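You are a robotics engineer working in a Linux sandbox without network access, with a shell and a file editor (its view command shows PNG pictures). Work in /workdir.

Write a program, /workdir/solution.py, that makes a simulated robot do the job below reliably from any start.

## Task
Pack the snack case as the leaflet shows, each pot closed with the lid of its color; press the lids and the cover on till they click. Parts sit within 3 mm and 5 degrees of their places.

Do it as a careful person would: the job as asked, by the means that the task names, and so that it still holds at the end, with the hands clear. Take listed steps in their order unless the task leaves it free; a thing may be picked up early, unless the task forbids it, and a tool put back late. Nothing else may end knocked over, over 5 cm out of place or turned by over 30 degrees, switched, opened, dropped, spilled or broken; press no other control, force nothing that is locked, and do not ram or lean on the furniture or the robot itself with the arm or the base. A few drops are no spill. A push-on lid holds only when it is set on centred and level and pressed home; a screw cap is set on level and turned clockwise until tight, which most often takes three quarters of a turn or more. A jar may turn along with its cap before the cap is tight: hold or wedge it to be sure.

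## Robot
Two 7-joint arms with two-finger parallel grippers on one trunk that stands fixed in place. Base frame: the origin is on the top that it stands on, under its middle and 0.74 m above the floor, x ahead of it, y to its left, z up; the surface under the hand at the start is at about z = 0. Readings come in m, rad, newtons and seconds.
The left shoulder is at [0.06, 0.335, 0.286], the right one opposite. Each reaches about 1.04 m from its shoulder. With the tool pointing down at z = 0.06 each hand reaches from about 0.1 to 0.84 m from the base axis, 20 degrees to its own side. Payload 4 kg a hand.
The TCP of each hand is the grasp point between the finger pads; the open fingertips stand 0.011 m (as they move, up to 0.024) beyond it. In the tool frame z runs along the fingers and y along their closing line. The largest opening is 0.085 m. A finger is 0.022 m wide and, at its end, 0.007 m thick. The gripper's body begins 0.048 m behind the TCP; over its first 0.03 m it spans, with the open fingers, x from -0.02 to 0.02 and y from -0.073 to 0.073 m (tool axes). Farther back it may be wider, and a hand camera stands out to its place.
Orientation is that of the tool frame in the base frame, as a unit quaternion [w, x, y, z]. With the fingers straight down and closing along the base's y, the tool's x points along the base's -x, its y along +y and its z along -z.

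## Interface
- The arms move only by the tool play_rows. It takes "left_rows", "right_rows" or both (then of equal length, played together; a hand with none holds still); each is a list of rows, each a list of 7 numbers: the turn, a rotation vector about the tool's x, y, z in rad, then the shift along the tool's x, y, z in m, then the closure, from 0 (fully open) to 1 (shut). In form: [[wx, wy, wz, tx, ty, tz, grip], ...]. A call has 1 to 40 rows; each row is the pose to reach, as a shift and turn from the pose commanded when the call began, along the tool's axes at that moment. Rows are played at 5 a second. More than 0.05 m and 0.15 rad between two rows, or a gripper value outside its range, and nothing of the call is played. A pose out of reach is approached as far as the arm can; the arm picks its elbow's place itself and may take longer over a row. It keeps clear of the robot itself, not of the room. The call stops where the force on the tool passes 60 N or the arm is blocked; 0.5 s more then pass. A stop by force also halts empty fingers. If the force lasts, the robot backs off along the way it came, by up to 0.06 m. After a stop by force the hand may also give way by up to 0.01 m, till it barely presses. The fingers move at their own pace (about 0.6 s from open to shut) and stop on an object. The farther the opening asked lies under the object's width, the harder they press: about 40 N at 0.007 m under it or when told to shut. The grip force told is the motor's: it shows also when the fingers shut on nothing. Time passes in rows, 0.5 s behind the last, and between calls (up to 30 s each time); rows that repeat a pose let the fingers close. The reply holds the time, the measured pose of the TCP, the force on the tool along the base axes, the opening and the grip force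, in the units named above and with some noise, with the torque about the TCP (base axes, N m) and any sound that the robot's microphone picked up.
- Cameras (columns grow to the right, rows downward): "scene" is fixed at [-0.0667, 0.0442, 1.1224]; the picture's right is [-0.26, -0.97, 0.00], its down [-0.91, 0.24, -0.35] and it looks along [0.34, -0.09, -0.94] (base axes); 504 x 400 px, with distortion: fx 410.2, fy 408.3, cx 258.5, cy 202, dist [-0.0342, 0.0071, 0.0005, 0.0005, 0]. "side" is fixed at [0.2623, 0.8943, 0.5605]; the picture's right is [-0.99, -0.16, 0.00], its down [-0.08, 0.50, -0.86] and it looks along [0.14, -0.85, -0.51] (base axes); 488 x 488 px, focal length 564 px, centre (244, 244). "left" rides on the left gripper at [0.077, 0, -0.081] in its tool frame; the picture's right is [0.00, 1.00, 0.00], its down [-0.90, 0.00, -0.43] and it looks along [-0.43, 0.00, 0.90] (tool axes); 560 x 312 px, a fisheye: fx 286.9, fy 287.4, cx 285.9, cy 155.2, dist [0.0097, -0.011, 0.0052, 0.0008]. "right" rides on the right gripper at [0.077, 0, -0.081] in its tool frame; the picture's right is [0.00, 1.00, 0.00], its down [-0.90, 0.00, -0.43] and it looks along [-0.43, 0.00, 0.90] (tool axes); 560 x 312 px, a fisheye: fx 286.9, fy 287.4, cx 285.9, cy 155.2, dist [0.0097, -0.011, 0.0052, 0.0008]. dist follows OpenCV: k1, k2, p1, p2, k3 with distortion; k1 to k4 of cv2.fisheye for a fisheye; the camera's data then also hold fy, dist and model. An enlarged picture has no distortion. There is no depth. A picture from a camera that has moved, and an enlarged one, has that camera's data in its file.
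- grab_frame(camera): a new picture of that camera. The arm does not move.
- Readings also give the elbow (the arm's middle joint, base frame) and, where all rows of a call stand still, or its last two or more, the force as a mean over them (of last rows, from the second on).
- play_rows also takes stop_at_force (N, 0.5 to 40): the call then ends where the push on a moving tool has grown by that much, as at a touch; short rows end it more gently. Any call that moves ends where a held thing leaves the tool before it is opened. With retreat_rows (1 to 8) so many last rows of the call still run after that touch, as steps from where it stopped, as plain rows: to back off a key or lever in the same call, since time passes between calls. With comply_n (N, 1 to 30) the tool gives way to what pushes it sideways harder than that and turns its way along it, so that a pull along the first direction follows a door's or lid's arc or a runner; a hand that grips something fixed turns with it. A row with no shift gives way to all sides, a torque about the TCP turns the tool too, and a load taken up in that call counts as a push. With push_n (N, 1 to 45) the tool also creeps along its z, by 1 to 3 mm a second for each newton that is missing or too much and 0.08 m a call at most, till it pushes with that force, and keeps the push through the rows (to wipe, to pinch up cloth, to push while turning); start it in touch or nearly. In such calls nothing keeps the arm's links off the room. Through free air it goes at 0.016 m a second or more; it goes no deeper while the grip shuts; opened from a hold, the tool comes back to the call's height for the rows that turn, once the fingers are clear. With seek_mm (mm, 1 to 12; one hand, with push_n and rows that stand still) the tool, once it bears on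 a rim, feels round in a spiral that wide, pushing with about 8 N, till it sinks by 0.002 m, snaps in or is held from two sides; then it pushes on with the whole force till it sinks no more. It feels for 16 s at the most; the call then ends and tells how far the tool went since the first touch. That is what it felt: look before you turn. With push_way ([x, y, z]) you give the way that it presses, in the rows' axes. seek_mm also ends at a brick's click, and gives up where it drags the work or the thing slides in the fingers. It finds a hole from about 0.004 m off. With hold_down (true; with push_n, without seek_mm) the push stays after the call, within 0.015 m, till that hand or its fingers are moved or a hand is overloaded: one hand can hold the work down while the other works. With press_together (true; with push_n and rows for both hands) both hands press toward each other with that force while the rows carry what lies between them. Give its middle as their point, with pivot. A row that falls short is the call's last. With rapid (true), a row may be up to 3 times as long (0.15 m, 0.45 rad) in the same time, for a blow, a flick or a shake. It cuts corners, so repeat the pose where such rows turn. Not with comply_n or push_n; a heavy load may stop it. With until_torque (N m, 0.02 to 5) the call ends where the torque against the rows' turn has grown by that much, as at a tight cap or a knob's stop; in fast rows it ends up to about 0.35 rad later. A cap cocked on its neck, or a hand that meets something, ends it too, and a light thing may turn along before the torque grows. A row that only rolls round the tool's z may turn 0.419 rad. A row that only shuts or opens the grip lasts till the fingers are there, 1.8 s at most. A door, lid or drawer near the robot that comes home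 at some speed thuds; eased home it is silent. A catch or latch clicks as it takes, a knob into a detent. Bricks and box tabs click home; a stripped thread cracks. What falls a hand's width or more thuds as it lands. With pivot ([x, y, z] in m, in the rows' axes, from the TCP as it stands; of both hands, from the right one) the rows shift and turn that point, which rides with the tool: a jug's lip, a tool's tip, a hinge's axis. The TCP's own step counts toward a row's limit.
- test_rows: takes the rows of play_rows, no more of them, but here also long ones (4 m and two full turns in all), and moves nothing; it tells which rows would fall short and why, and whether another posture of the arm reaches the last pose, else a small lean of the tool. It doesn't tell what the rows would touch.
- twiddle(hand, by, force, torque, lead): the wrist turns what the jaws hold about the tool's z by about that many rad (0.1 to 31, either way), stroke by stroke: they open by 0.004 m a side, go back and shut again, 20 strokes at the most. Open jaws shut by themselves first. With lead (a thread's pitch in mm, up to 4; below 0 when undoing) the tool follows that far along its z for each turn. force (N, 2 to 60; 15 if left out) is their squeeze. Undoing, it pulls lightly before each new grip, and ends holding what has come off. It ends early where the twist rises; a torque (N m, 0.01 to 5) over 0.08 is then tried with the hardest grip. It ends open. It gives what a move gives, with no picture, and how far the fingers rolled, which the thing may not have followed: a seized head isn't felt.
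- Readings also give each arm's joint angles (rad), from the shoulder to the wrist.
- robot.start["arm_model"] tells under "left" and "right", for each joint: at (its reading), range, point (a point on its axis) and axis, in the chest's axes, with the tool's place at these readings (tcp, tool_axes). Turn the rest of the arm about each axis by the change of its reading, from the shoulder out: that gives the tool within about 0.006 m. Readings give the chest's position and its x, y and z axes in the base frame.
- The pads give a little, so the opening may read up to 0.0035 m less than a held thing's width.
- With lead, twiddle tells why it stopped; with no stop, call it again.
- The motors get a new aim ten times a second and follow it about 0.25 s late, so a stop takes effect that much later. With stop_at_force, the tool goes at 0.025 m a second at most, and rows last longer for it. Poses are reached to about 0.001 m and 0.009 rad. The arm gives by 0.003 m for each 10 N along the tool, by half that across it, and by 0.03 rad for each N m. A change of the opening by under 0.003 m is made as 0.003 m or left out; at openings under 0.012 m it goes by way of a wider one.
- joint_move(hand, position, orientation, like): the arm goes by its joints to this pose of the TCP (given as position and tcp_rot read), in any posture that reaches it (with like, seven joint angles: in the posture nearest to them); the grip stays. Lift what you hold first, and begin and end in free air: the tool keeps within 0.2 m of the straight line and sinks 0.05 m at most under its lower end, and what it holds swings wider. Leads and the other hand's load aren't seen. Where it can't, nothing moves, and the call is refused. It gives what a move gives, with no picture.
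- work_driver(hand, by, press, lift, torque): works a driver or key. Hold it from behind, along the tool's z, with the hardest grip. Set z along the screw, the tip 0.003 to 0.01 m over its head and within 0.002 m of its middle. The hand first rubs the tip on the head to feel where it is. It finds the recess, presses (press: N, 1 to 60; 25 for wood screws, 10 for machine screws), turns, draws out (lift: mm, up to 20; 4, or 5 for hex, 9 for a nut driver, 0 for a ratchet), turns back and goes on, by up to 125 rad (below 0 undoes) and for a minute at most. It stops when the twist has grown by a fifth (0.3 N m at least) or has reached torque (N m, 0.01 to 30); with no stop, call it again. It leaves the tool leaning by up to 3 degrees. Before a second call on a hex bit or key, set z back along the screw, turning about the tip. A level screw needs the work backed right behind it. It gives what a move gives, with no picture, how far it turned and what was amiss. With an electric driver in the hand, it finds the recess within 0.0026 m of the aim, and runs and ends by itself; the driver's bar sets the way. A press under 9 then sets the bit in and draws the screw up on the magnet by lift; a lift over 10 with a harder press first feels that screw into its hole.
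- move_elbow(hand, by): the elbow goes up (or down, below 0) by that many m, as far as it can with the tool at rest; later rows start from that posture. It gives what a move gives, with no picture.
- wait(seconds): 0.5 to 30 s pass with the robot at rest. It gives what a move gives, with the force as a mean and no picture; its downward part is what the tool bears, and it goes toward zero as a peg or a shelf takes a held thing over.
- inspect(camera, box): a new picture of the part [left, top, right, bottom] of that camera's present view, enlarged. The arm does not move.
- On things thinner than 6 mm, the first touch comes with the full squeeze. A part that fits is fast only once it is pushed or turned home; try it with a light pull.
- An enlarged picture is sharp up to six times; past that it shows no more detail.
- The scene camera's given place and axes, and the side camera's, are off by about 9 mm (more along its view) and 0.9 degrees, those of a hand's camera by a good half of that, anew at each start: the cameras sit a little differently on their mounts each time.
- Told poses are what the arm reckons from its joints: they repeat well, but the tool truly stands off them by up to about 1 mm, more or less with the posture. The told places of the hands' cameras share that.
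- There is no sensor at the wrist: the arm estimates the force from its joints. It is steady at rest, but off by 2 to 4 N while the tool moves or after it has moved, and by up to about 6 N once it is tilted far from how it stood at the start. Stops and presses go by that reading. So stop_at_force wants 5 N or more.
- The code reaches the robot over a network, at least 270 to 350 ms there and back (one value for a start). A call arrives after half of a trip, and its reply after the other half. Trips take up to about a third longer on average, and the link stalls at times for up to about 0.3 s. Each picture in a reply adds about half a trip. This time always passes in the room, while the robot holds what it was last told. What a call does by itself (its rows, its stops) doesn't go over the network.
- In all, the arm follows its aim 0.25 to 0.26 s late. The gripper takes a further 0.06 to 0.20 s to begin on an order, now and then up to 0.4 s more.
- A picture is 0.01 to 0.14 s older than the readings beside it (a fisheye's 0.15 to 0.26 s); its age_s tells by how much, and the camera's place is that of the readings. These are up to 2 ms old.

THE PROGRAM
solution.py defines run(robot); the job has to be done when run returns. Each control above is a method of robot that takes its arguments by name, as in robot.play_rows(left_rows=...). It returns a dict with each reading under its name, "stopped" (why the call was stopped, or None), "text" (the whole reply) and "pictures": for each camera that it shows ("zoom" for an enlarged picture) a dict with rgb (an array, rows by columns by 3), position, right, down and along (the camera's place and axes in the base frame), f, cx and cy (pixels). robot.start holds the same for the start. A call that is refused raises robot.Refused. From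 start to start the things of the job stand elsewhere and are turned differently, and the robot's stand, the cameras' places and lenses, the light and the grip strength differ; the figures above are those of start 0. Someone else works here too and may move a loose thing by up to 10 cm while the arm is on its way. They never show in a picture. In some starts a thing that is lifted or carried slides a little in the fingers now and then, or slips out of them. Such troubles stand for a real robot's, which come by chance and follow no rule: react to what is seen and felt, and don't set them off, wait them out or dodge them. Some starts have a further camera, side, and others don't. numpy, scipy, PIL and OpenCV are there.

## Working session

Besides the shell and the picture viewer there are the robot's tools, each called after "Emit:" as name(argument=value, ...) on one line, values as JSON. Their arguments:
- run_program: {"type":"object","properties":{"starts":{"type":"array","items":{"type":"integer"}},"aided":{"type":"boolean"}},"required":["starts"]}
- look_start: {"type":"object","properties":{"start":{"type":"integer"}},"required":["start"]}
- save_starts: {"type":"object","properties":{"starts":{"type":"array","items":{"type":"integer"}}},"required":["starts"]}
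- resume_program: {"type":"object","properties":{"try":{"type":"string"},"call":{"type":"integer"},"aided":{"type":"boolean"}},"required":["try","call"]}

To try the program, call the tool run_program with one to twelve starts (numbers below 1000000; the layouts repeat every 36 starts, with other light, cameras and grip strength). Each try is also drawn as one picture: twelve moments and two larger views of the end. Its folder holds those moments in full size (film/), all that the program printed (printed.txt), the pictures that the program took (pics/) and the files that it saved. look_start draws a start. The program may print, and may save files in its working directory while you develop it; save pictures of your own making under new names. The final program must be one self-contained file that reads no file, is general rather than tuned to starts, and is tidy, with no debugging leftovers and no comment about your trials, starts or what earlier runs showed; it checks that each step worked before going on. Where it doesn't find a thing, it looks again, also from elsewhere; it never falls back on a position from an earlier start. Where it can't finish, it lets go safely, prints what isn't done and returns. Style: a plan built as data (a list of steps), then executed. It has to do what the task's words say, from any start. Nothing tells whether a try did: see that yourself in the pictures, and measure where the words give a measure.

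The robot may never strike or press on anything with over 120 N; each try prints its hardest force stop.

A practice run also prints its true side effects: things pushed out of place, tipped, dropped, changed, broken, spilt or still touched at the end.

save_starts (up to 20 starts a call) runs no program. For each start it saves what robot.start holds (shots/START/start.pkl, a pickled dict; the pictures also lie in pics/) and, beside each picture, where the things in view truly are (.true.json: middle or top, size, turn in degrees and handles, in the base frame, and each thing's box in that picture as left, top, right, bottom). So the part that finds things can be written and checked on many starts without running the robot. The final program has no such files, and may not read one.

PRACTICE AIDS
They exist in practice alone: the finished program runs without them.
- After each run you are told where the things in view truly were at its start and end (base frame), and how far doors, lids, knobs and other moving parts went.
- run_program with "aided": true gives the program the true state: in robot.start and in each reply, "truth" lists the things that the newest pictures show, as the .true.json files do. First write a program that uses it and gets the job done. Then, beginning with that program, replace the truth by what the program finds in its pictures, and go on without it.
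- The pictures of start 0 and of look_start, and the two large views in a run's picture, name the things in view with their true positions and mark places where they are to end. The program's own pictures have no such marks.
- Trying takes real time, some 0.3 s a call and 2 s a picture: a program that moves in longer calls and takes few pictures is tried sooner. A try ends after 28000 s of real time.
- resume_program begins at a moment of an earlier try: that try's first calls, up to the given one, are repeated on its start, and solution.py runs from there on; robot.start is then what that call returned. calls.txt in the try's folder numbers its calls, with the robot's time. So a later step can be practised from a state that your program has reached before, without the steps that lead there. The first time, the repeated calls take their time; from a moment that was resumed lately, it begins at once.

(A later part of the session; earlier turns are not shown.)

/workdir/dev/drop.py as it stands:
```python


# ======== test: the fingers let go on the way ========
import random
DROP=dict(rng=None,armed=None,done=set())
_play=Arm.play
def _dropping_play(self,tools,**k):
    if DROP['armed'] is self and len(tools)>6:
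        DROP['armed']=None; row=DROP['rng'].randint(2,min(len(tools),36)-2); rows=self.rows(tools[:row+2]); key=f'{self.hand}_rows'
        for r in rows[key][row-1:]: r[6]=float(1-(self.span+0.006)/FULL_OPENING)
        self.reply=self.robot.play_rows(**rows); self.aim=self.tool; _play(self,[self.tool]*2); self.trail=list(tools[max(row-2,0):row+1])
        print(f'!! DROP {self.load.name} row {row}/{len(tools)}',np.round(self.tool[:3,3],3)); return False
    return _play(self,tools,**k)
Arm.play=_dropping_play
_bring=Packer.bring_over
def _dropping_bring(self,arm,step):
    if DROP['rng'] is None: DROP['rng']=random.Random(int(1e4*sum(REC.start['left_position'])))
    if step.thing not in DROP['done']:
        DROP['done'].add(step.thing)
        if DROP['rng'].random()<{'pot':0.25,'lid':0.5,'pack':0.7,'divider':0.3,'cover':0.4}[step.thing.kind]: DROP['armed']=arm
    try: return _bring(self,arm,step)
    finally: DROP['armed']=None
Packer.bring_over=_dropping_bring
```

Emit:
run_program(starts=[109,111,112,101], aided=true)

```text
start 109: the program ran to its end; ended at 99 s after 57 calls; force stops 0; side effects: case crackers broken; picture: runs/040_start109/film.png
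truly, at the start (base frame, m): snack case middle [0.361, -0.099, 0.028], turned -92.0 degrees; long divider middle [0.297, -0.404, 0.03], turned -90.0 degrees; short divider middle [0.257, -0.404, 0.03], turned -90.0 degrees; short divider middle [0.217, -0.403, 0.03], turned -90.0 degrees; red dip pot middle [0.36, 0.223, 0.023], turned -89.0 degrees; yellow dip pot middle [0.361, 0.138, 0.023], turned -89.0 degrees; blue dip pot middle [0.321, 0.299, 0.023], turned -6.0 degrees; raisin box middle [0.448, 0.194, 0.016], turned -113.0 degrees; mini cracker pack middle [0.45, 0.28, 0.02], turned 148.0 degrees; oat bite pack middle [0.171, 0.111, 0.01], turned 52.0 degrees; red dip pot lid middle [0.218, 0.032, 0.006], turned 152.0 degrees; yellow dip pot lid middle [0.269, 0.155, 0.011], turned 109.0 degrees; blue dip pot lid middle [0.225, -0.157, 0.006], turned -70.0 degrees; snack case cover middle [0.406, -0.404, 0.02], turned -90.0 degrees; leaflet middle [0.637, -0.084, 0.133], turned -88.0 degrees; white tray middle [0.36, 0.223, 0.006], turned -89.0 degrees
truly, at the end (base frame, m): snack case middle [0.361, -0.099, 0.028], turned -92.0 degrees; long divider middle [0.297, -0.404, 0.03], turned -90.0 degrees; short divider middle [0.257, -0.404, 0.03], turned -90.0 degrees; short divider middle [0.217, -0.403, 0.03], turned -90.0 degrees; red dip pot middle [0.36, 0.223, 0.023], turned -89.0 degrees; yellow dip pot middle [0.361, 0.138, 0.023], turned -89.0 degrees; blue dip pot middle [0.321, 0.299, 0.023], turned -6.0 degrees; raisin box middle [0.448, 0.194, 0.016], turned -113.0 degrees; mini cracker pack middle [0.449, 0.28, 0.02], turned 148.0 degrees; oat bite pack middle [0.171, 0.111, 0.01], turned 52.0 degrees; red dip pot lid middle [0.218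, 0.032, 0.006], turned 152.0 degrees; yellow dip pot lid middle [0.269, 0.155, 0.011], turned 109.0 degrees; blue dip pot lid middle [0.225, -0.157, 0.006], turned -70.0 degrees; snack case cover middle [0.406, -0.404, 0.02], turned -90.0 degrees; white tray middle [0.36, 0.223, 0.006], turned -89.0 degrees; white tray middle [0.342, -0.404, 0.012], turned -90.0 degrees
1.4 1.7: 3 1 2 26>0 0 0
2.0 1.7: 0 0 0
6.5 6.5: 5 13>0 0 0
5.5 5.5: 0 0 0

start 111: the program ran to its end; ended at 247 s after 162 calls; force stops 0; side effects: case crackers broken; picture: runs/040_start111/film.png
truly, at the start (base frame, m): snack case middle [0.355, -0.04, 0.028], turned -90.0 degrees; long divider middle [0.303, -0.33, 0.03], turned -87.0 degrees; short divider middle [0.263, -0.332, 0.03], turned -87.0 degrees; short divider middle [0.223, -0.334, 0.03], turned -87.0 degrees; red dip pot middle [0.365, 0.25, 0.023], turned -88.0 degrees; yellow dip pot middle [0.102, 0.139, 0.018], turned 2.0 degrees; blue dip pot middle [0.362, 0.335, 0.023], turned -88.0 degrees; raisin box middle [0.48, 0.206, 0.016], turned 101.0 degrees; mini cracker pack middle [0.23, -0.004, 0.015], turned 96.0 degrees; oat bite pack middle [0.483, 0.438, 0.01], turned 158.0 degrees; red dip pot lid middle [0.337, 0.438, 0.006], turned 22.0 degrees; yellow dip pot lid middle [0.254, 0.356, 0.011], turned -136.0 degrees; blue dip pot lid middle [0.335, 0.174, 0.011], turned 127.0 degrees; snack case cover middle [0.411, -0.323, 0.02], turned -87.0 degrees; leaflet middle [0.641, -0.079, 0.133], turned -91.0 degrees; white tray middle [0.365, 0.25, 0.006], turned -88.0 degrees
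truly, at the end (base frame, m): snack case middle [0.355, -0.04, 0.028], turned -90.0 degrees; long divider middle [0.303, -0.33, 0.03], turned -87.0 degrees; short divider middle [0.263, -0.332, 0.03], turned -87.0 degrees; short divider middle [0.223, -0.334, 0.03], turned -87.0 degrees; red dip pot middle [0.365, 0.25, 0.023], turned -88.0 degrees; yellow dip pot middle [0.102, 0.139, 0.018], turned 2.0 degrees; blue dip pot middle [0.362, 0.335, 0.023], turned -88.0 degrees; raisin box middle [0.48, 0.206, 0.016], turned 101.0 degrees; mini cracker pack middle [0.229, 0.0, 0.015], turned 96.0 degrees; oat bite pack middle [0.483, 0.438, 0.01], turned 158.0 degrees; red dip pot lid middle [0.337, 0.438, 0.006], turned 22.0 degrees; yellow dip pot lid middle [0.254, 0.356, 0.011], turned -136.0 degrees; blue dip pot lid middle [0.335, 0.174, 0.011], turned 127.0 degrees; snack case cover middle [0.411, -0.323, 0.02], turned -87.0 degrees; white tray middle [0.365, 0.25, 0.006], turned -88.0 degrees; white tray middle [0.347, -0.327, 0.012], turned -87.0 degrees
1.4 0.8: 1 2 1 2 1 5 1 1 2 1 2 1 1 1 1 2 1 1 2 2
2.0 1.6: 0X 0 0
6.5 6.0: 2 1 1 1 1 2 2 0 1 1 1 2 1 2 1 0 2 2 2 1 1 3 1 0 2
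5.5 5.2: 0 0 0

start 112: the program ran to its end; ended at 317 s after 198 calls; force stops 0; side effects: case crackers broken; picture: runs/040_start112/film.png
truly, at the start (base frame, m): snack case middle [0.377, -0.141, 0.028], turned -88.0 degrees; long divider middle [0.313, -0.427, 0.03], turned -92.0 degrees; short divider middle [0.273, -0.425, 0.03], turned -92.0 degrees; short divider middle [0.233, -0.424, 0.03], turned -92.0 degrees; red dip pot middle [0.345, 0.155, 0.023], turned -90.0 degrees; yellow dip pot middle [0.237, -0.065, 0.018], turned 43.0 degrees; blue dip pot middle [0.308, 0.063, 0.023], turned 80.0 degrees; raisin box middle [0.433, 0.07, 0.016], turned -85.0 degrees; mini cracker pack middle [0.513, 0.125, 0.015], turned 12.0 degrees; oat bite pack middle [0.285, 0.365, 0.01], turned -24.0 degrees; red dip pot lid middle [0.556, 0.227, 0.006], turned 85.0 degrees; yellow dip pot lid middle [0.237, 0.216, 0.011], turned -78.0 degrees; blue dip pot lid middle [0.13, 0.072, 0.006], turned -162.0 degrees; snack case cover middle [0.422, -0.43, 0.02], turned -92.0 degrees; leaflet middle [0.643, -0.178, 0.133], turned -88.0 degrees; white tray middle [0.358, -0.428, 0.012], turned -92.0 degrees
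truly, at the end (base frame, m): snack case middle [0.377, -0.141, 0.028], turned -88.0 degrees; long divider middle [0.313, -0.427, 0.03], turned -92.0 degrees; short divider middle [0.273, -0.425, 0.03], turned -92.0 degrees; short divider middle [0.233, -0.424, 0.03], turned -92.0 degrees; red dip pot middle [0.345, 0.155, 0.023], turned -90.0 degrees; yellow dip pot middle [0.237, -0.065, 0.018], turned 43.0 degrees; blue dip pot middle [0.308, 0.063, 0.023], turned 80.0 degrees; raisin box middle [0.433, 0.07, 0.016], turned -85.0 degrees; mini cracker pack middle [0.514, 0.125, 0.015], turned 12.0 degrees; oat bite pack middle [0.285, 0.365, 0.01], turned -24.0 degrees; red dip pot lid middle [0.556, 0.227, 0.006], turned 85.0 degrees; yellow dip pot lid middle [0.237, 0.216, 0.011], turned -78.0 degrees; blue dip pot lid middle [0.13, 0.072, 0.006], turned -162.0 degrees; snack case cover middle [0.422, -0.43, 0.02], turned -92.0 degrees; white tray middle [0.345, 0.155, 0.006], turned -90.0 degrees; white tray middle [0.358, -0.428, 0.012], turned -92.0 degrees
1.4 0.4: 2 2 2 1 2 1 2 1 2 1 2 2 3 1 3 1 2 2 2 2
2.0 1.7: 0X 0 0
6.5 5.3: 4 4 4 4 4 3 4 3 4 4 3 3 3 4 4 4 4 3 4 3 4 4 4 4 3
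5.5 4.9: 2 2 2 1 2 1 2 1 2 2 2 1 2 2 2

start 101: the program ran to its end; ended at 149 s after 96 calls; force stops 0; side effects: case crackers broken; picture: runs/040_start101/film.png
truly, at the start (base frame, m): snack case middle [0.355, -0.09, 0.028], turned -90.0 degrees; long divider middle [0.305, -0.38, 0.03], turned -88.0 degrees; short divider middle [0.265, -0.381, 0.03], turned -88.0 degrees; short divider middle [0.225, -0.383, 0.03], turned -88.0 degrees; red dip pot middle [0.348, 0.198, 0.023], turned -89.0 degrees; yellow dip pot middle [0.488, -0.008, 0.018], turned 66.0 degrees; blue dip pot middle [0.302, 0.107, 0.023], turned -172.0 degrees; raisin box middle [0.376, 0.103, 0.016], turned 16.0 degrees; mini cracker pack middle [0.285, 0.429, 0.015], turned -114.0 degrees; oat bite pack middle [0.484, 0.407, 0.01], turned -15.0 degrees; red dip pot lid middle [0.282, 0.208, 0.011], turned -86.0 degrees; yellow dip pot lid middle [0.074, 0.159, 0.006], turned 118.0 degrees; blue dip pot lid middle [0.201, -0.087, 0.006], turned -164.0 degrees; snack case cover middle [0.414, -0.375, 0.02], turned -88.0 degrees; leaflet middle [0.635, -0.09, 0.133], turned -90.0 degrees; white tray middle [0.348, 0.198, 0.006], turned -89.0 degrees
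truly, at the end (base frame, m): snack case middle [0.355, -0.09, 0.028], turned -90.0 degrees; long divider middle [0.305, -0.38, 0.03], turned -88.0 degrees; short divider middle [0.265, -0.381, 0.03], turned -88.0 degrees; short divider middle [0.225, -0.383, 0.03], turned -88.0 degrees; red dip pot middle [0.348, 0.198, 0.023], turned -89.0 degrees; yellow dip pot middle [0.488, -0.008, 0.018], turned 66.0 degrees; blue dip pot middle [0.302, 0.107, 0.023], turned -172.0 degrees; raisin box middle [0.376, 0.103, 0.016], turned 16.0 degrees; mini cracker pack middle [0.282, 0.423, 0.015], turned -114.0 degrees; oat bite pack middle [0.484, 0.407, 0.01], turned -15.0 degrees; red dip pot lid middle [0.282, 0.208, 0.011], turned -86.0 degrees; yellow dip pot lid middle [0.074, 0.159, 0.006], turned 118.0 degrees; blue dip pot lid middle [0.201, -0.087, 0.006], turned -164.0 degrees; snack case cover middle [0.414, -0.375, 0.02], turned -88.0 degrees; white tray middle [0.348, 0.198, 0.006], turned -89.0 degrees; white tray middle [0.35, -0.378, 0.012], turned -88.0 degrees
1.4 0.7: 2 1 2 2 2 2 2 1 2 1 3 2 2 6 1 2 1 2 0 2
2.0 1.7: 23>0 0 0
6.5 6.5: 6>0 0 0
5.5 5.5: 0 0 0
```

```bash
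cd /workdir; wc -l src/*.py; grep -n "SQUEEZE\|squeeze" src/*.py; cat dev/build.sh
```

```text
   185 src/a_base.py
   623 src/b_vision.py
   377 src/c_arm.py
   202 src/d_grasp.py
   282 src/e_scene.py
   519 src/f_job.py
  2188 total
src/c_arm.py:349:            self.set_opening(max(0, self.span - (CRACKER_SQUEEZE if thing is CRACKERS else STYLES[thing.kind].squeeze)))
src/d_grasp.py:17:    squeeze: float      # opening asked under its width
src/d_grasp.py:31:CRACKER_SQUEEZE = 0.0036    # they break under some 10 N
#!/bin/bash
# build.sh dev|drop|final
cd /workdir; F="src/a_base.py src/b_vision.py src/c_arm.py src/d_grasp.py src/e_scene.py src/f_job.py"
case "$1" in final) cat $F;; drop) cat $F dev/tw.py dev/hook.py dev/drop.py;; *) cat $F dev/tw.py dev/hook.py;; esac > solution.py
python3 -m py_compile solution.py && wc -l solution.py
```

```bash
cd /workdir; cat src/c_arm.py; cat dev/sq2.py
```

```text
# ---------------------------------------------------------------------------------
# Clearance and reach
# ---------------------------------------------------------------------------------

FULL_OPENING = 0.085
PAD_HALF_WIDTH = 0.011
UPPER_ARM, FOREARM, WRIST_TO_TCP = 0.4208, 0.3143, 0.3095
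SHOULDERS = {"left": np.array([0.06, 0.335, 0.286]), "right": np.array([0.06, -0.335, 0.286])}


def prism(x=0.0, y=0.0, half=(0.0, 0.0), radius=0.0, top=0.0, slope=0.0):
    """An upright solid with rounded corners; its top may rise along its y."""
    return [x, y, 0.0, *half, radius, top, slope]


# The post in the middle, and the feet of the arms with the margin that the robot keeps from them.
ROBOT_SOLIDS = [prism(radius=0.045, top=0.05), prism(-0.008, 0, (0.082, 0.020), 0.004, 0.106),
                prism(-0.06, 0, (0.06, 0.0), 0.018, 0.33),
                *(prism(*shoulder[:2], radius=0.068, top=0.35) for shoulder in SHOULDERS.values())]
SIDE_WALL = prism(0, -1.2, (2.0, 0.5), top=2.0)


def box_around(thing, where):
    """One prism that holds a tilted thing."""
    longest = max(where[:2, :3].T * np.array(thing.size)[:, None], key=np.linalg.norm)
    level = upright(middle_of(thing, where), math.atan2(*longest[::-1]))
    half = corners_of(thing, inverse(level) @ where).max(0)
    return np.array([[*level[:2, 3], yaw_of(level), *half[:2], 0, level[2, 3] + half[2], 0]])


def solids_of(thing, where):
    """The prisms that a thing fills, in the base frame."""
    if not is_upright(where):
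        return box_around(thing, where)
    half_x, half_y, height = thing.size[0] / 2, thing.size[1] / 2, thing.size[2]
    if thing.kind == "leaflet":
        solids = [prism(0, 0.02, (half_x + 0.01, half_y + 0.025), top=height / 2 + 0.065, slope=height / half_y / 2),
                  prism(0, half_y + 0.54, (2.0, 0.5), top=2.0)]     # the wall behind it
    elif thing.kind == "cover":
        solids = [prism(half=(half_x, half_y), top=height - HANDLE[2]),
                  prism(half=(HANDLE[0] / 2, HANDLE[1] / 2), top=height)]
    elif is_round(thing):
        solids = [prism(radius=half_x, top=height)]
    else:
        solids = [prism(*middle[:2], half[:2], top=height) for middle, half in parts_of(thing)]
    solids = np.array(solids)
    level = upright(where[:3, 3], yaw_of(where))
    solids[:, :2] = apply(level, solids[:, :3])[:, :2]
    solids[:, 2] = yaw_of(where)
    solids[:, 6] += where[2, 3]
    return solids


def gaps_between(balls, tools, solids):
    """For each solid and each tool pose, the least gap to the tool's balls (x, y, z, radius)."""
    points = apply(np.asarray(tools), balls[:, :3])
    gaps = np.ones((len(solids), len(points)))
    low, high = points.min((0, 1)) - 0.08, points.max((0, 1)) + 0.08
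    for index, (x, y, yaw, half_x, half_y, radius, top, slope) in enumerate(solids):
        span = math.hypot(half_x, half_y) + radius
        if not (low[0] - span < x < high[0] + span and low[1] - span < y < high[1] + span):
            continue
        dx, dy = points[..., 0] - x, points[..., 1] - y
        along = dx * math.cos(yaw) + dy * math.sin(yaw)
        across = dy * math.cos(yaw) - dx * math.sin(yaw)
        out_x, out_y = np.abs(along) - half_x, np.abs(across) - half_y
        beside = (np.hypot(np.maximum(out_x, 0), np.maximum(out_y, 0))
                  + np.minimum(np.maximum(out_x, out_y), 0) - radius)
        above = (points[..., 2] - top - slope * across) / math.hypot(1, slope)
        gap = np.maximum(beside, above) if slope else np.where(
            (beside > 0) & (above > 0), np.hypot(beside, above), np.maximum(beside, above))
        gaps[index] = (gap - balls[:, 3]).min(-1)
    return gaps


def clearance(balls, tools, solids):
    return gaps_between(balls, tools, solids).min(0)


def tip_reach(opening):
    """How far the fingertips stand beyond the TCP; they swing on a four-bar linkage."""
    return math.sqrt(0.0575 ** 2 - (0.037 - (FULL_OPENING - opening) / 2) ** 2) - 0.033


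def hand_balls(opening):
    """Balls (x, y, z, radius in the tool frame) that trace the outside of a hand."""
    inner, tip = opening / 2, tip_reach(opening)
    finger = [(inner + 0.002, tip - 0.002, 0.009), (inner + 0.005, tip - 0.002, 0.009),
              (inner + 0.005, tip - 0.012, 0.009), (inner + 0.005, tip - 0.024, 0.009),
              (inner + 0.005, tip - 0.035, 0.009), (inner + 0.011, tip - 0.009, 0.005),
              (inner + 0.011, tip - 0.022, 0.005), (inner + 0.011, tip - 0.035, 0.005)]
    finger += [(inner + out, tip - 0.033 - out / 2, 0.012) for out in np.arange(0.014, 0.03, 0.003)]
    finger += [(y, z, 0.011) for y, z in np.linspace((inner + 0.03, tip - 0.052), (0.066, -0.072), 5)]
    balls = [(along * x, side * y, z, 0.002)
             for y, z, x in finger for side in (-1, 1) for along in (-1, -0.5, 0, 0.5, 1)]
    balls += [(0, side * 0.018, z, 0.022) for side in (-1, 0, 1) for z in (-0.068, -0.085)]
    balls += [(0, 0, -z, 0.044) for z in np.arange(0.125, 0.3, 0.035)] + [(0, 0, -WRIST_TO_TCP, 0.06)]
    balls += [(-0.042, 0, -0.09, 0.022), (-0.042, 0, -0.11, 0.022), (0.078, 0, -0.095, 0.026)]
    balls += [(0.058, y, -0.15, 0.028) for y in (-0.025, 0, 0.025)]
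    return np.array(balls)


def load_balls(thing, grip):
    """Balls that trace a thing held with the pose `grip` in the tool frame."""
    counts = [max(2, round(side / 0.015)) for side in thing.size[:2]]
    grid = itertools.product(*[np.linspace(-side / 2, side / 2, count)
                               for side, count in zip(thing.size, counts)], (0, thing.size[2]))
    points = apply(grip, np.array(list(grid)))
    return np.c_[points, np.full(len(points), 0.002)]


def posture(hand, tools):
    """The reach to spare, and the twist of the camera from facing the elbow, with the elbow up."""
    tools = np.asarray(tools)
    pointing = tools[:, :3, 2]
    wrist = tools[:, :3, 3] - WRIST_TO_TCP * pointing - SHOULDERS[hand]
    span = np.linalg.norm(wrist, axis=1)
    line = unit(wrist)
    ahead = (UPPER_ARM ** 2 - FOREARM ** 2 + span ** 2) / (2 * span)
    rise = np.sqrt(np.maximum(UPPER_ARM ** 2 - ahead ** 2, 0))
    elbow = ahead[:, None] * line + rise[:, None] * unit(UP - line[:, 2:] * line)
    forearm = unit(wrist - elbow)
    aligned = np.sum(forearm * pointing, axis=1)
    back = unit(aligned[:, None] * pointing - forearm)
    twist = np.arctan2(np.sum(back * tools[:, :3, 1], axis=1), np.sum(back * tools[:, :3, 0], axis=1))
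    bend = np.arccos(np.clip(aligned, -1, 1))
    outward = -np.sum(back[:, :2] * unit(wrist[:, :2]), axis=1)
    elbow_out = np.sum(elbow[:, :2] * unit(wrist[:, :2]), axis=1)
    x, y, _ = (wrist + SHOULDERS[hand]).T
    off_the_post = np.maximum(x - 0.01, y * np.sign(SHOULDERS[hand][1]))
    spare = np.min([span - 0.248, 0.728 - span, np.linalg.norm(wrist[:, :2], axis=1) - 0.12, off_the_post,
                    elbow_out - 0.03, (bend - 0.25) / 4, (2.0 - bend) / 4, outward / 4], axis=0)
    return spare, twist % (2 * math.pi)


# ---------------------------------------------------------------------------------
# Moving the arms
# ---------------------------------------------------------------------------------

DEAD_TWIST = 0.12    # the last joint's ends lie this near to a twist of 0 and of a full turn
TRAVEL_GAP, LEAFLET_GAP = 0.008, 0.025
TALL = 1.0           # the other arm is kept off as columns this high; a hand may be under its forearm
RESTS = {"left": (0.25, 0.68, 0.25), "right": (0.27, -0.57, 0.25)}
LOSS_DELAY = 3       # rows go by before the fingers tell that they have lost their load
ZOOM_BOX = [146, 0, 426, 280]


class Arm:
    """One arm: its readings, and checked moves of its tool."""

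    def __init__(self, robot, hand):
        self.robot, self.hand = robot, hand
        self.reply = robot.start
        self.aim = self.tool
        self.trail = [self.tool]    # the rows played lately
        self.opening = min(self.width, FULL_OPENING)
        self.load = None
        self.grip = None            # the load's pose in the tool frame
        self.span = None            # the load's width between the fingers
        self.clicks = 0
        self.camera = inverse(self.tool) @ camera_pose(robot.start["pictures"][hand])
        self.mount = np.eye(4)      # how far the camera sits off its told place
        self.gains = np.ones(3)
        self.side = np.sign(SHOULDERS[hand][1])
        self.rest = tool_pose(RESTS[hand], -self.side * math.pi / 2)

    def read(self, name):
        return self.reply[f"{self.hand}_{name}"]

    @property
    def tool(self):
        w, x, y, z = self.read("tcp_rot")
        return pose(self.read("position"), Rotation.from_quat([x, y, z, w]).as_rotvec())

    @property
    def width(self):
        return self.read("grip_width")

    @property
    def twist(self):
        """The twist as `posture` has it, on the turn that the last joint is on."""
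        joint = self.read("joint angles")[6]
        rough = math.pi - self.side * joint
        return rough + wrap(posture(self.hand, [self.tool])[1][0] - rough)

    @property
    def held(self):
        """Where the load is."""
        return self.tool @ self.grip

    def holds(self):
        """Whether the load still keeps the fingers apart."""
        return self.read("gripper_force") > 1.5 and 0.001 < self.width < self.span + 0.003

    def picture(self, zoom=False):
        """A picture from the hand's camera, its place made to agree with the tool's reading."""
        if zoom:
            picture = self.robot.inspect(camera=self.hand, box=ZOOM_BOX)["pictures"]["zoom"]
        else:
            picture = self.robot.grab_frame(camera=self.hand)["pictures"][self.hand]
        told = camera_pose(picture) @ inverse(self.camera)
        return {**picture, "position": picture["position"] + (self.tool - told)[:3, 3]}

    def look(self, zoom=False):
        return View(self.picture(zoom), self.mount, self.gains, finger_blocks(self.tool, self.width))

    def blocks(self):
        """What the hand hides from the other one's camera."""
        return finger_blocks(self.tool, self.width) + body_blocks(self.tool)

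    def solids(self):
        """The room that the other arm has to leave to this hand, its forearm and its load."""
        tcp, camera, wrist = apply(self.tool, [(0, 0, 0), self.camera[:3, 3], (0, 0, -WRIST_TO_TCP)])
        spots = [(tcp, 0.085), (camera, 0.055)]
        spots += [(spot, 0.08) for spot in np.linspace(wrist, self.read("elbow"), 4)[:3]]
        solids = [prism(*spot[:2], radius=radius, top=TALL) for spot, radius in spots]
        return solids if self.load is None else np.vstack([solids, solids_of(self.load, self.held)])

    def rows(self, tools):
        """Tool poses as rows, with the turn running on past half a circle."""
        closure = float(np.clip(1 - self.opening / FULL_OPENING, 0, 1))
        rows, last = [], np.zeros(3)
        for relative in inverse(self.aim) @ np.asarray(tools):
            turn = turn_of(relative)
            last = min(turn, turn - 2 * math.pi * unit(turn), key=lambda way: np.linalg.norm(way - last))
            rows.append([*last.tolist(), *relative[:3, 3].tolist(), closure])
        return {f"{self.hand}_rows": rows}

    def play(self, tools, **options):
        """Play tool poses as rows, 40 to a call; tells whether all of them were played."""
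        for first in range(0, len(tools), 40):
            part = tools[first:first + 40]
            self.reply = self.robot.play_rows(**self.rows(part), **options)
            self.aim = self.tool
            reached = np.argmin([np.linalg.norm(row - self.tool) for row in part])
            self.trail = [*self.trail, *part[:reached + 1]][-LOSS_DELAY:]
            self.clicks += "snap" in self.reply["text"]
            if self.reply["stopped"] or "out of reach" in self.reply["text"]:
                return False
            error = inverse(self.tool) @ part[-1]
            if np.linalg.norm(error[:3, 3]) < 0.002 and "push_n" not in options:
                self.aim = self.tool @ pose(error[:3, 3] / 2, turn_of(error) / 2)
        return True

    def unwind(self):
        """Bring a shoulder that is bent backward round to its usual side, where its first joint has room."""
        joints = np.array(self.read("joint angles"))
        if joints[1] < 0:
            joints[:3] = wrap(joints[:3] * (1, -1, 1) + (math.pi, 0, math.pi))
            with contextlib.suppress(self.robot.Refused):
                self.reply = self.robot.joint_move(hand=self.hand, position=self.read("position"),
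                                                   orientation=self.read("tcp_rot"), like=joints.tolist())
                self.aim = self.tool

    def can_follow(self, path):
        """Ask the robot whether it could follow a path from where it is."""
        rows = paced([self.tool, *path], 0.06, 0.35)
        picks = np.unique(np.linspace(0, len(rows) - 1, 40).round().astype(int))
        try:
            reply = self.robot.test_rows(**self.rows([rows[index] for index in picks]))
        except self.robot.Refused:
            return False
        return "fall short" not in reply["text"]

    def routes(self, goal, solids):
        """Clear paths in reach, swinging about the shoulder; the plainest first."""
        start, twist, balls = self.tool, self.twist, self.balls()
        (yaw, lean), (goal_yaw, goal_lean) = tool_angles(start), tool_angles(goal)
        end_twist = posture(self.hand, [goal])[1][0]
        heading = [math.atan2(*(apply(end, [[0, 0, -WRIST_TO_TCP]])[0] - SHOULDERS[self.hand])[1::-1])
                   for end in (start, goal)]
        rough = end_twist - twist + heading[1] - heading[0]
        turn = rough + wrap(goal_yaw - yaw - rough)
        shares = np.linspace(0, 1, 21)
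        shoulder = SHOULDERS[self.hand] * (1, 1, 0)
        spokes = [complex(*(end[:2, 3] - shoulder[:2])) for end in (start, goal)]
        arc = np.interp(shares, (0, 1), np.abs(spokes)) * np.exp(1j * np.interp(shares, (0, 1), np.angle(spokes)))
        aside = 1j * np.exp(1j * np.angle(spokes[1] - spokes[0])) * np.sin(math.pi * shares)
        top = max(start[2, 3], goal[2, 3])
        shapes = sorted(itertools.product((0, 0.05, 0.11, 0.18), (0, 0.06, -0.06, 0.13, -0.13, 0.22, -0.22)),
                        key=lambda shape: 2 * shape[0] + abs(shape[1]))
        at_ends = gaps_between(balls, [start, goal], solids).min(1) - 0.001
        at_ends[solids[:, 6] == TALL] -= 0.5 * np.maximum(-at_ends[solids[:, 6] == TALL], 0)
        needs = np.minimum(np.where(solids[:, 7], LEAFLET_GAP, TRAVEL_GAP), at_ends)
        least = min(0.0, posture(self.hand, [start])[0][0] - 0.002)
        timings = np.clip([shares, 2 * shares - 1, 2 * shares], 0, 1)     # turning on the way, late or early
        for timing, (lift, bulge), level in itertools.product(timings, shapes, (False, True)):
            if lift and not level:
                continue
            track = arc + bulge * aside
            heights = np.interp(shares, (0, 1), [top + lift if level else end[2, 3] for end in (start, goal)])
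            path = [tool_pose(shoulder + place, yaw + share * turn, lean + share * (goal_lean - lean))
                    for share, place in zip(timing, np.c_[track.real, track.imag, heights])] + [goal]
            spare, twists = posture(self.hand, [start, *path])
            twists = np.unwrap(twists)
            twists += twist - twists[0]
            inside = max(math.pi - DEAD_TWIST, abs(twist - math.pi) + 0.1)
            if (spare.min() >= least and np.abs(twists - math.pi).max() <= inside
                    and np.all(gaps_between(balls, path, solids).min(1) >= needs)):
                yield path

    def balls(self):
        balls = hand_balls(max(self.opening, self.width))
        return balls if self.load is None else np.vstack([balls, load_balls(self.load, self.grip)])

    def route(self, goal, solids, then=()):
        """A path to the goal that the robot confirms, with the poses `then` after it; or None."""
        for path in itertools.islice(self.routes(goal, solids), 4):
            if self.can_follow([*path, *then]):
                return path
        return None

    def follow(self, path):
        step, turn = (0.045, 0.14) if self.load is None else (0.03, 0.12)
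        if not self.play(paced([self.tool, *path], step, turn, eased=True) + [path[-1]]):
            raise Setback(f"the {self.hand} arm was held up on its way")

    def travel(self, goal, solids):
        path = self.route(goal, solids)
        if path is None:
            raise Setback(f"the {self.hand} arm has no clear way")
        self.follow(path)

    def glide(self, goal, step=0.02, **options):
        """Go straight to the goal; tells whether the tool got there."""
        return self.play(paced([self.tool, goal], step, 0.1), **options)

    def settle(self, goal):
        """Take up what the joints left of the way to the goal."""
        for _ in range(3):
            if same_pose(self.tool, goal, 0.0004, 0.004):
                break
            self.play(paced([self.tool, goal], 0.01, 0.05) + [goal])

    def set_opening(self, opening):
        self.opening = opening
        self.play([self.tool] * 2)

    def clasp(self, thing, grip):
        """Close the fingers on a thing, and open them again unless they hold it; tells whether they do."""
        opening = self.opening
        self.load, self.grip = thing, flattened(thing, grip)
        self.grip[1, 3] -= apply(self.grip, [grip_middle(thing)])[0, 1]
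        self.span = width_in(thing, self.grip)
        soft = thing.kind in ("pot", "pack")
        if soft:    # first to a touch: fingers that come at speed would crush it
            self.set_opening(self.span)
        if not soft or self.read("gripper_force") < 4:
            self.set_opening(max(0, self.span - (CRACKER_SQUEEZE if thing is CRACKERS else STYLES[thing.kind].squeeze)))
        if not self.holds():
            self.load = None
            self.set_opening(opening)
        return self.load is not None

    def release(self, gap):
        self.load = None
        self.set_opening(self.span + 2 * gap)


def paced(path, step, turn, eased=False):
    """Rows along a path that lie at most `step` and `turn` apart."""
    path = np.asarray(path)
    turns = Rotation.from_matrix(np.swapaxes(path[:-1, :3, :3], 1, 2) @ path[1:, :3, :3]).as_rotvec()
    shifts = np.diff(path[:, :3, 3], axis=0)
    efforts = np.maximum(np.linalg.norm(shifts, axis=1) / step, np.linalg.norm(turns, axis=1) / turn)
    marks = np.r_[0, np.cumsum(efforts + 1e-9)]
    paces = np.ones(math.ceil(marks[-1]))
    if eased:
        paces = np.r_[0.3, 0.7, paces[1:], 0.7, 0.3]
    rows = []
    for mark in np.cumsum(paces) / paces.sum() * marks[-1]:
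        leg = min(np.searchsorted(marks, mark) - 1, len(shifts) - 1)
        share = (mark - marks[leg]) / (marks[leg + 1] - marks[leg])
        rows.append(shifted(path[leg] @ pose(turn=turns[leg] * share), shifts[leg] * share))
    return rows


def run(robot):
    arms={h:Arm(robot,h) for h in SHOULDERS}; W=true_world(robot.start['truth'])
    S=lambda *skip: np.vstack([solids_of(k,v) for k,v in W.items() if k not in skip]+[ROBOT_SOLIDS])
    for a in arms.values(): a.unwind()
    for a in list(arms.values())[::-1]: a.travel(a.rest,S())
    th=CRACKERS
    w=grip_width(th); g=grasps(th,W[th],[W[th]],S(th),0.004)[0]; a=arms[g.hand]
    take=W[th]@inverse(g.grip); a.opening=w+0.008
    a.travel(shifted(take,UP*HOVER),S()); a.glide(take,0.01)
    for sq,count in ((1.4,20),(2.0,30),(6.5,25),(5.5,15)):
        out=[]; zero=0
        for n in range(count):
            a.opening=w+0.008; a.play([take@pose((0,0.0007*(-1)**n,0))]*2)
            a.set_opening(w-sq/1000); f=a.read('gripper_force'); x='X'*bool(a.reply['stopped'])
            a.reply=robot.wait(seconds=1); f2=a.read('gripper_force')
            out.append(f"{f:.0f}{x}"+(f">{f2:.0f}" if abs(f-f2)>2 else ''))
            zero+=f2<0.5
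            if zero>2: break
        print(sq,f'{1000*(w-a.width):.1f}:',*out)
    a.set_opening(w+0.008); a.glide(shifted(take,UP*HOVER))
```

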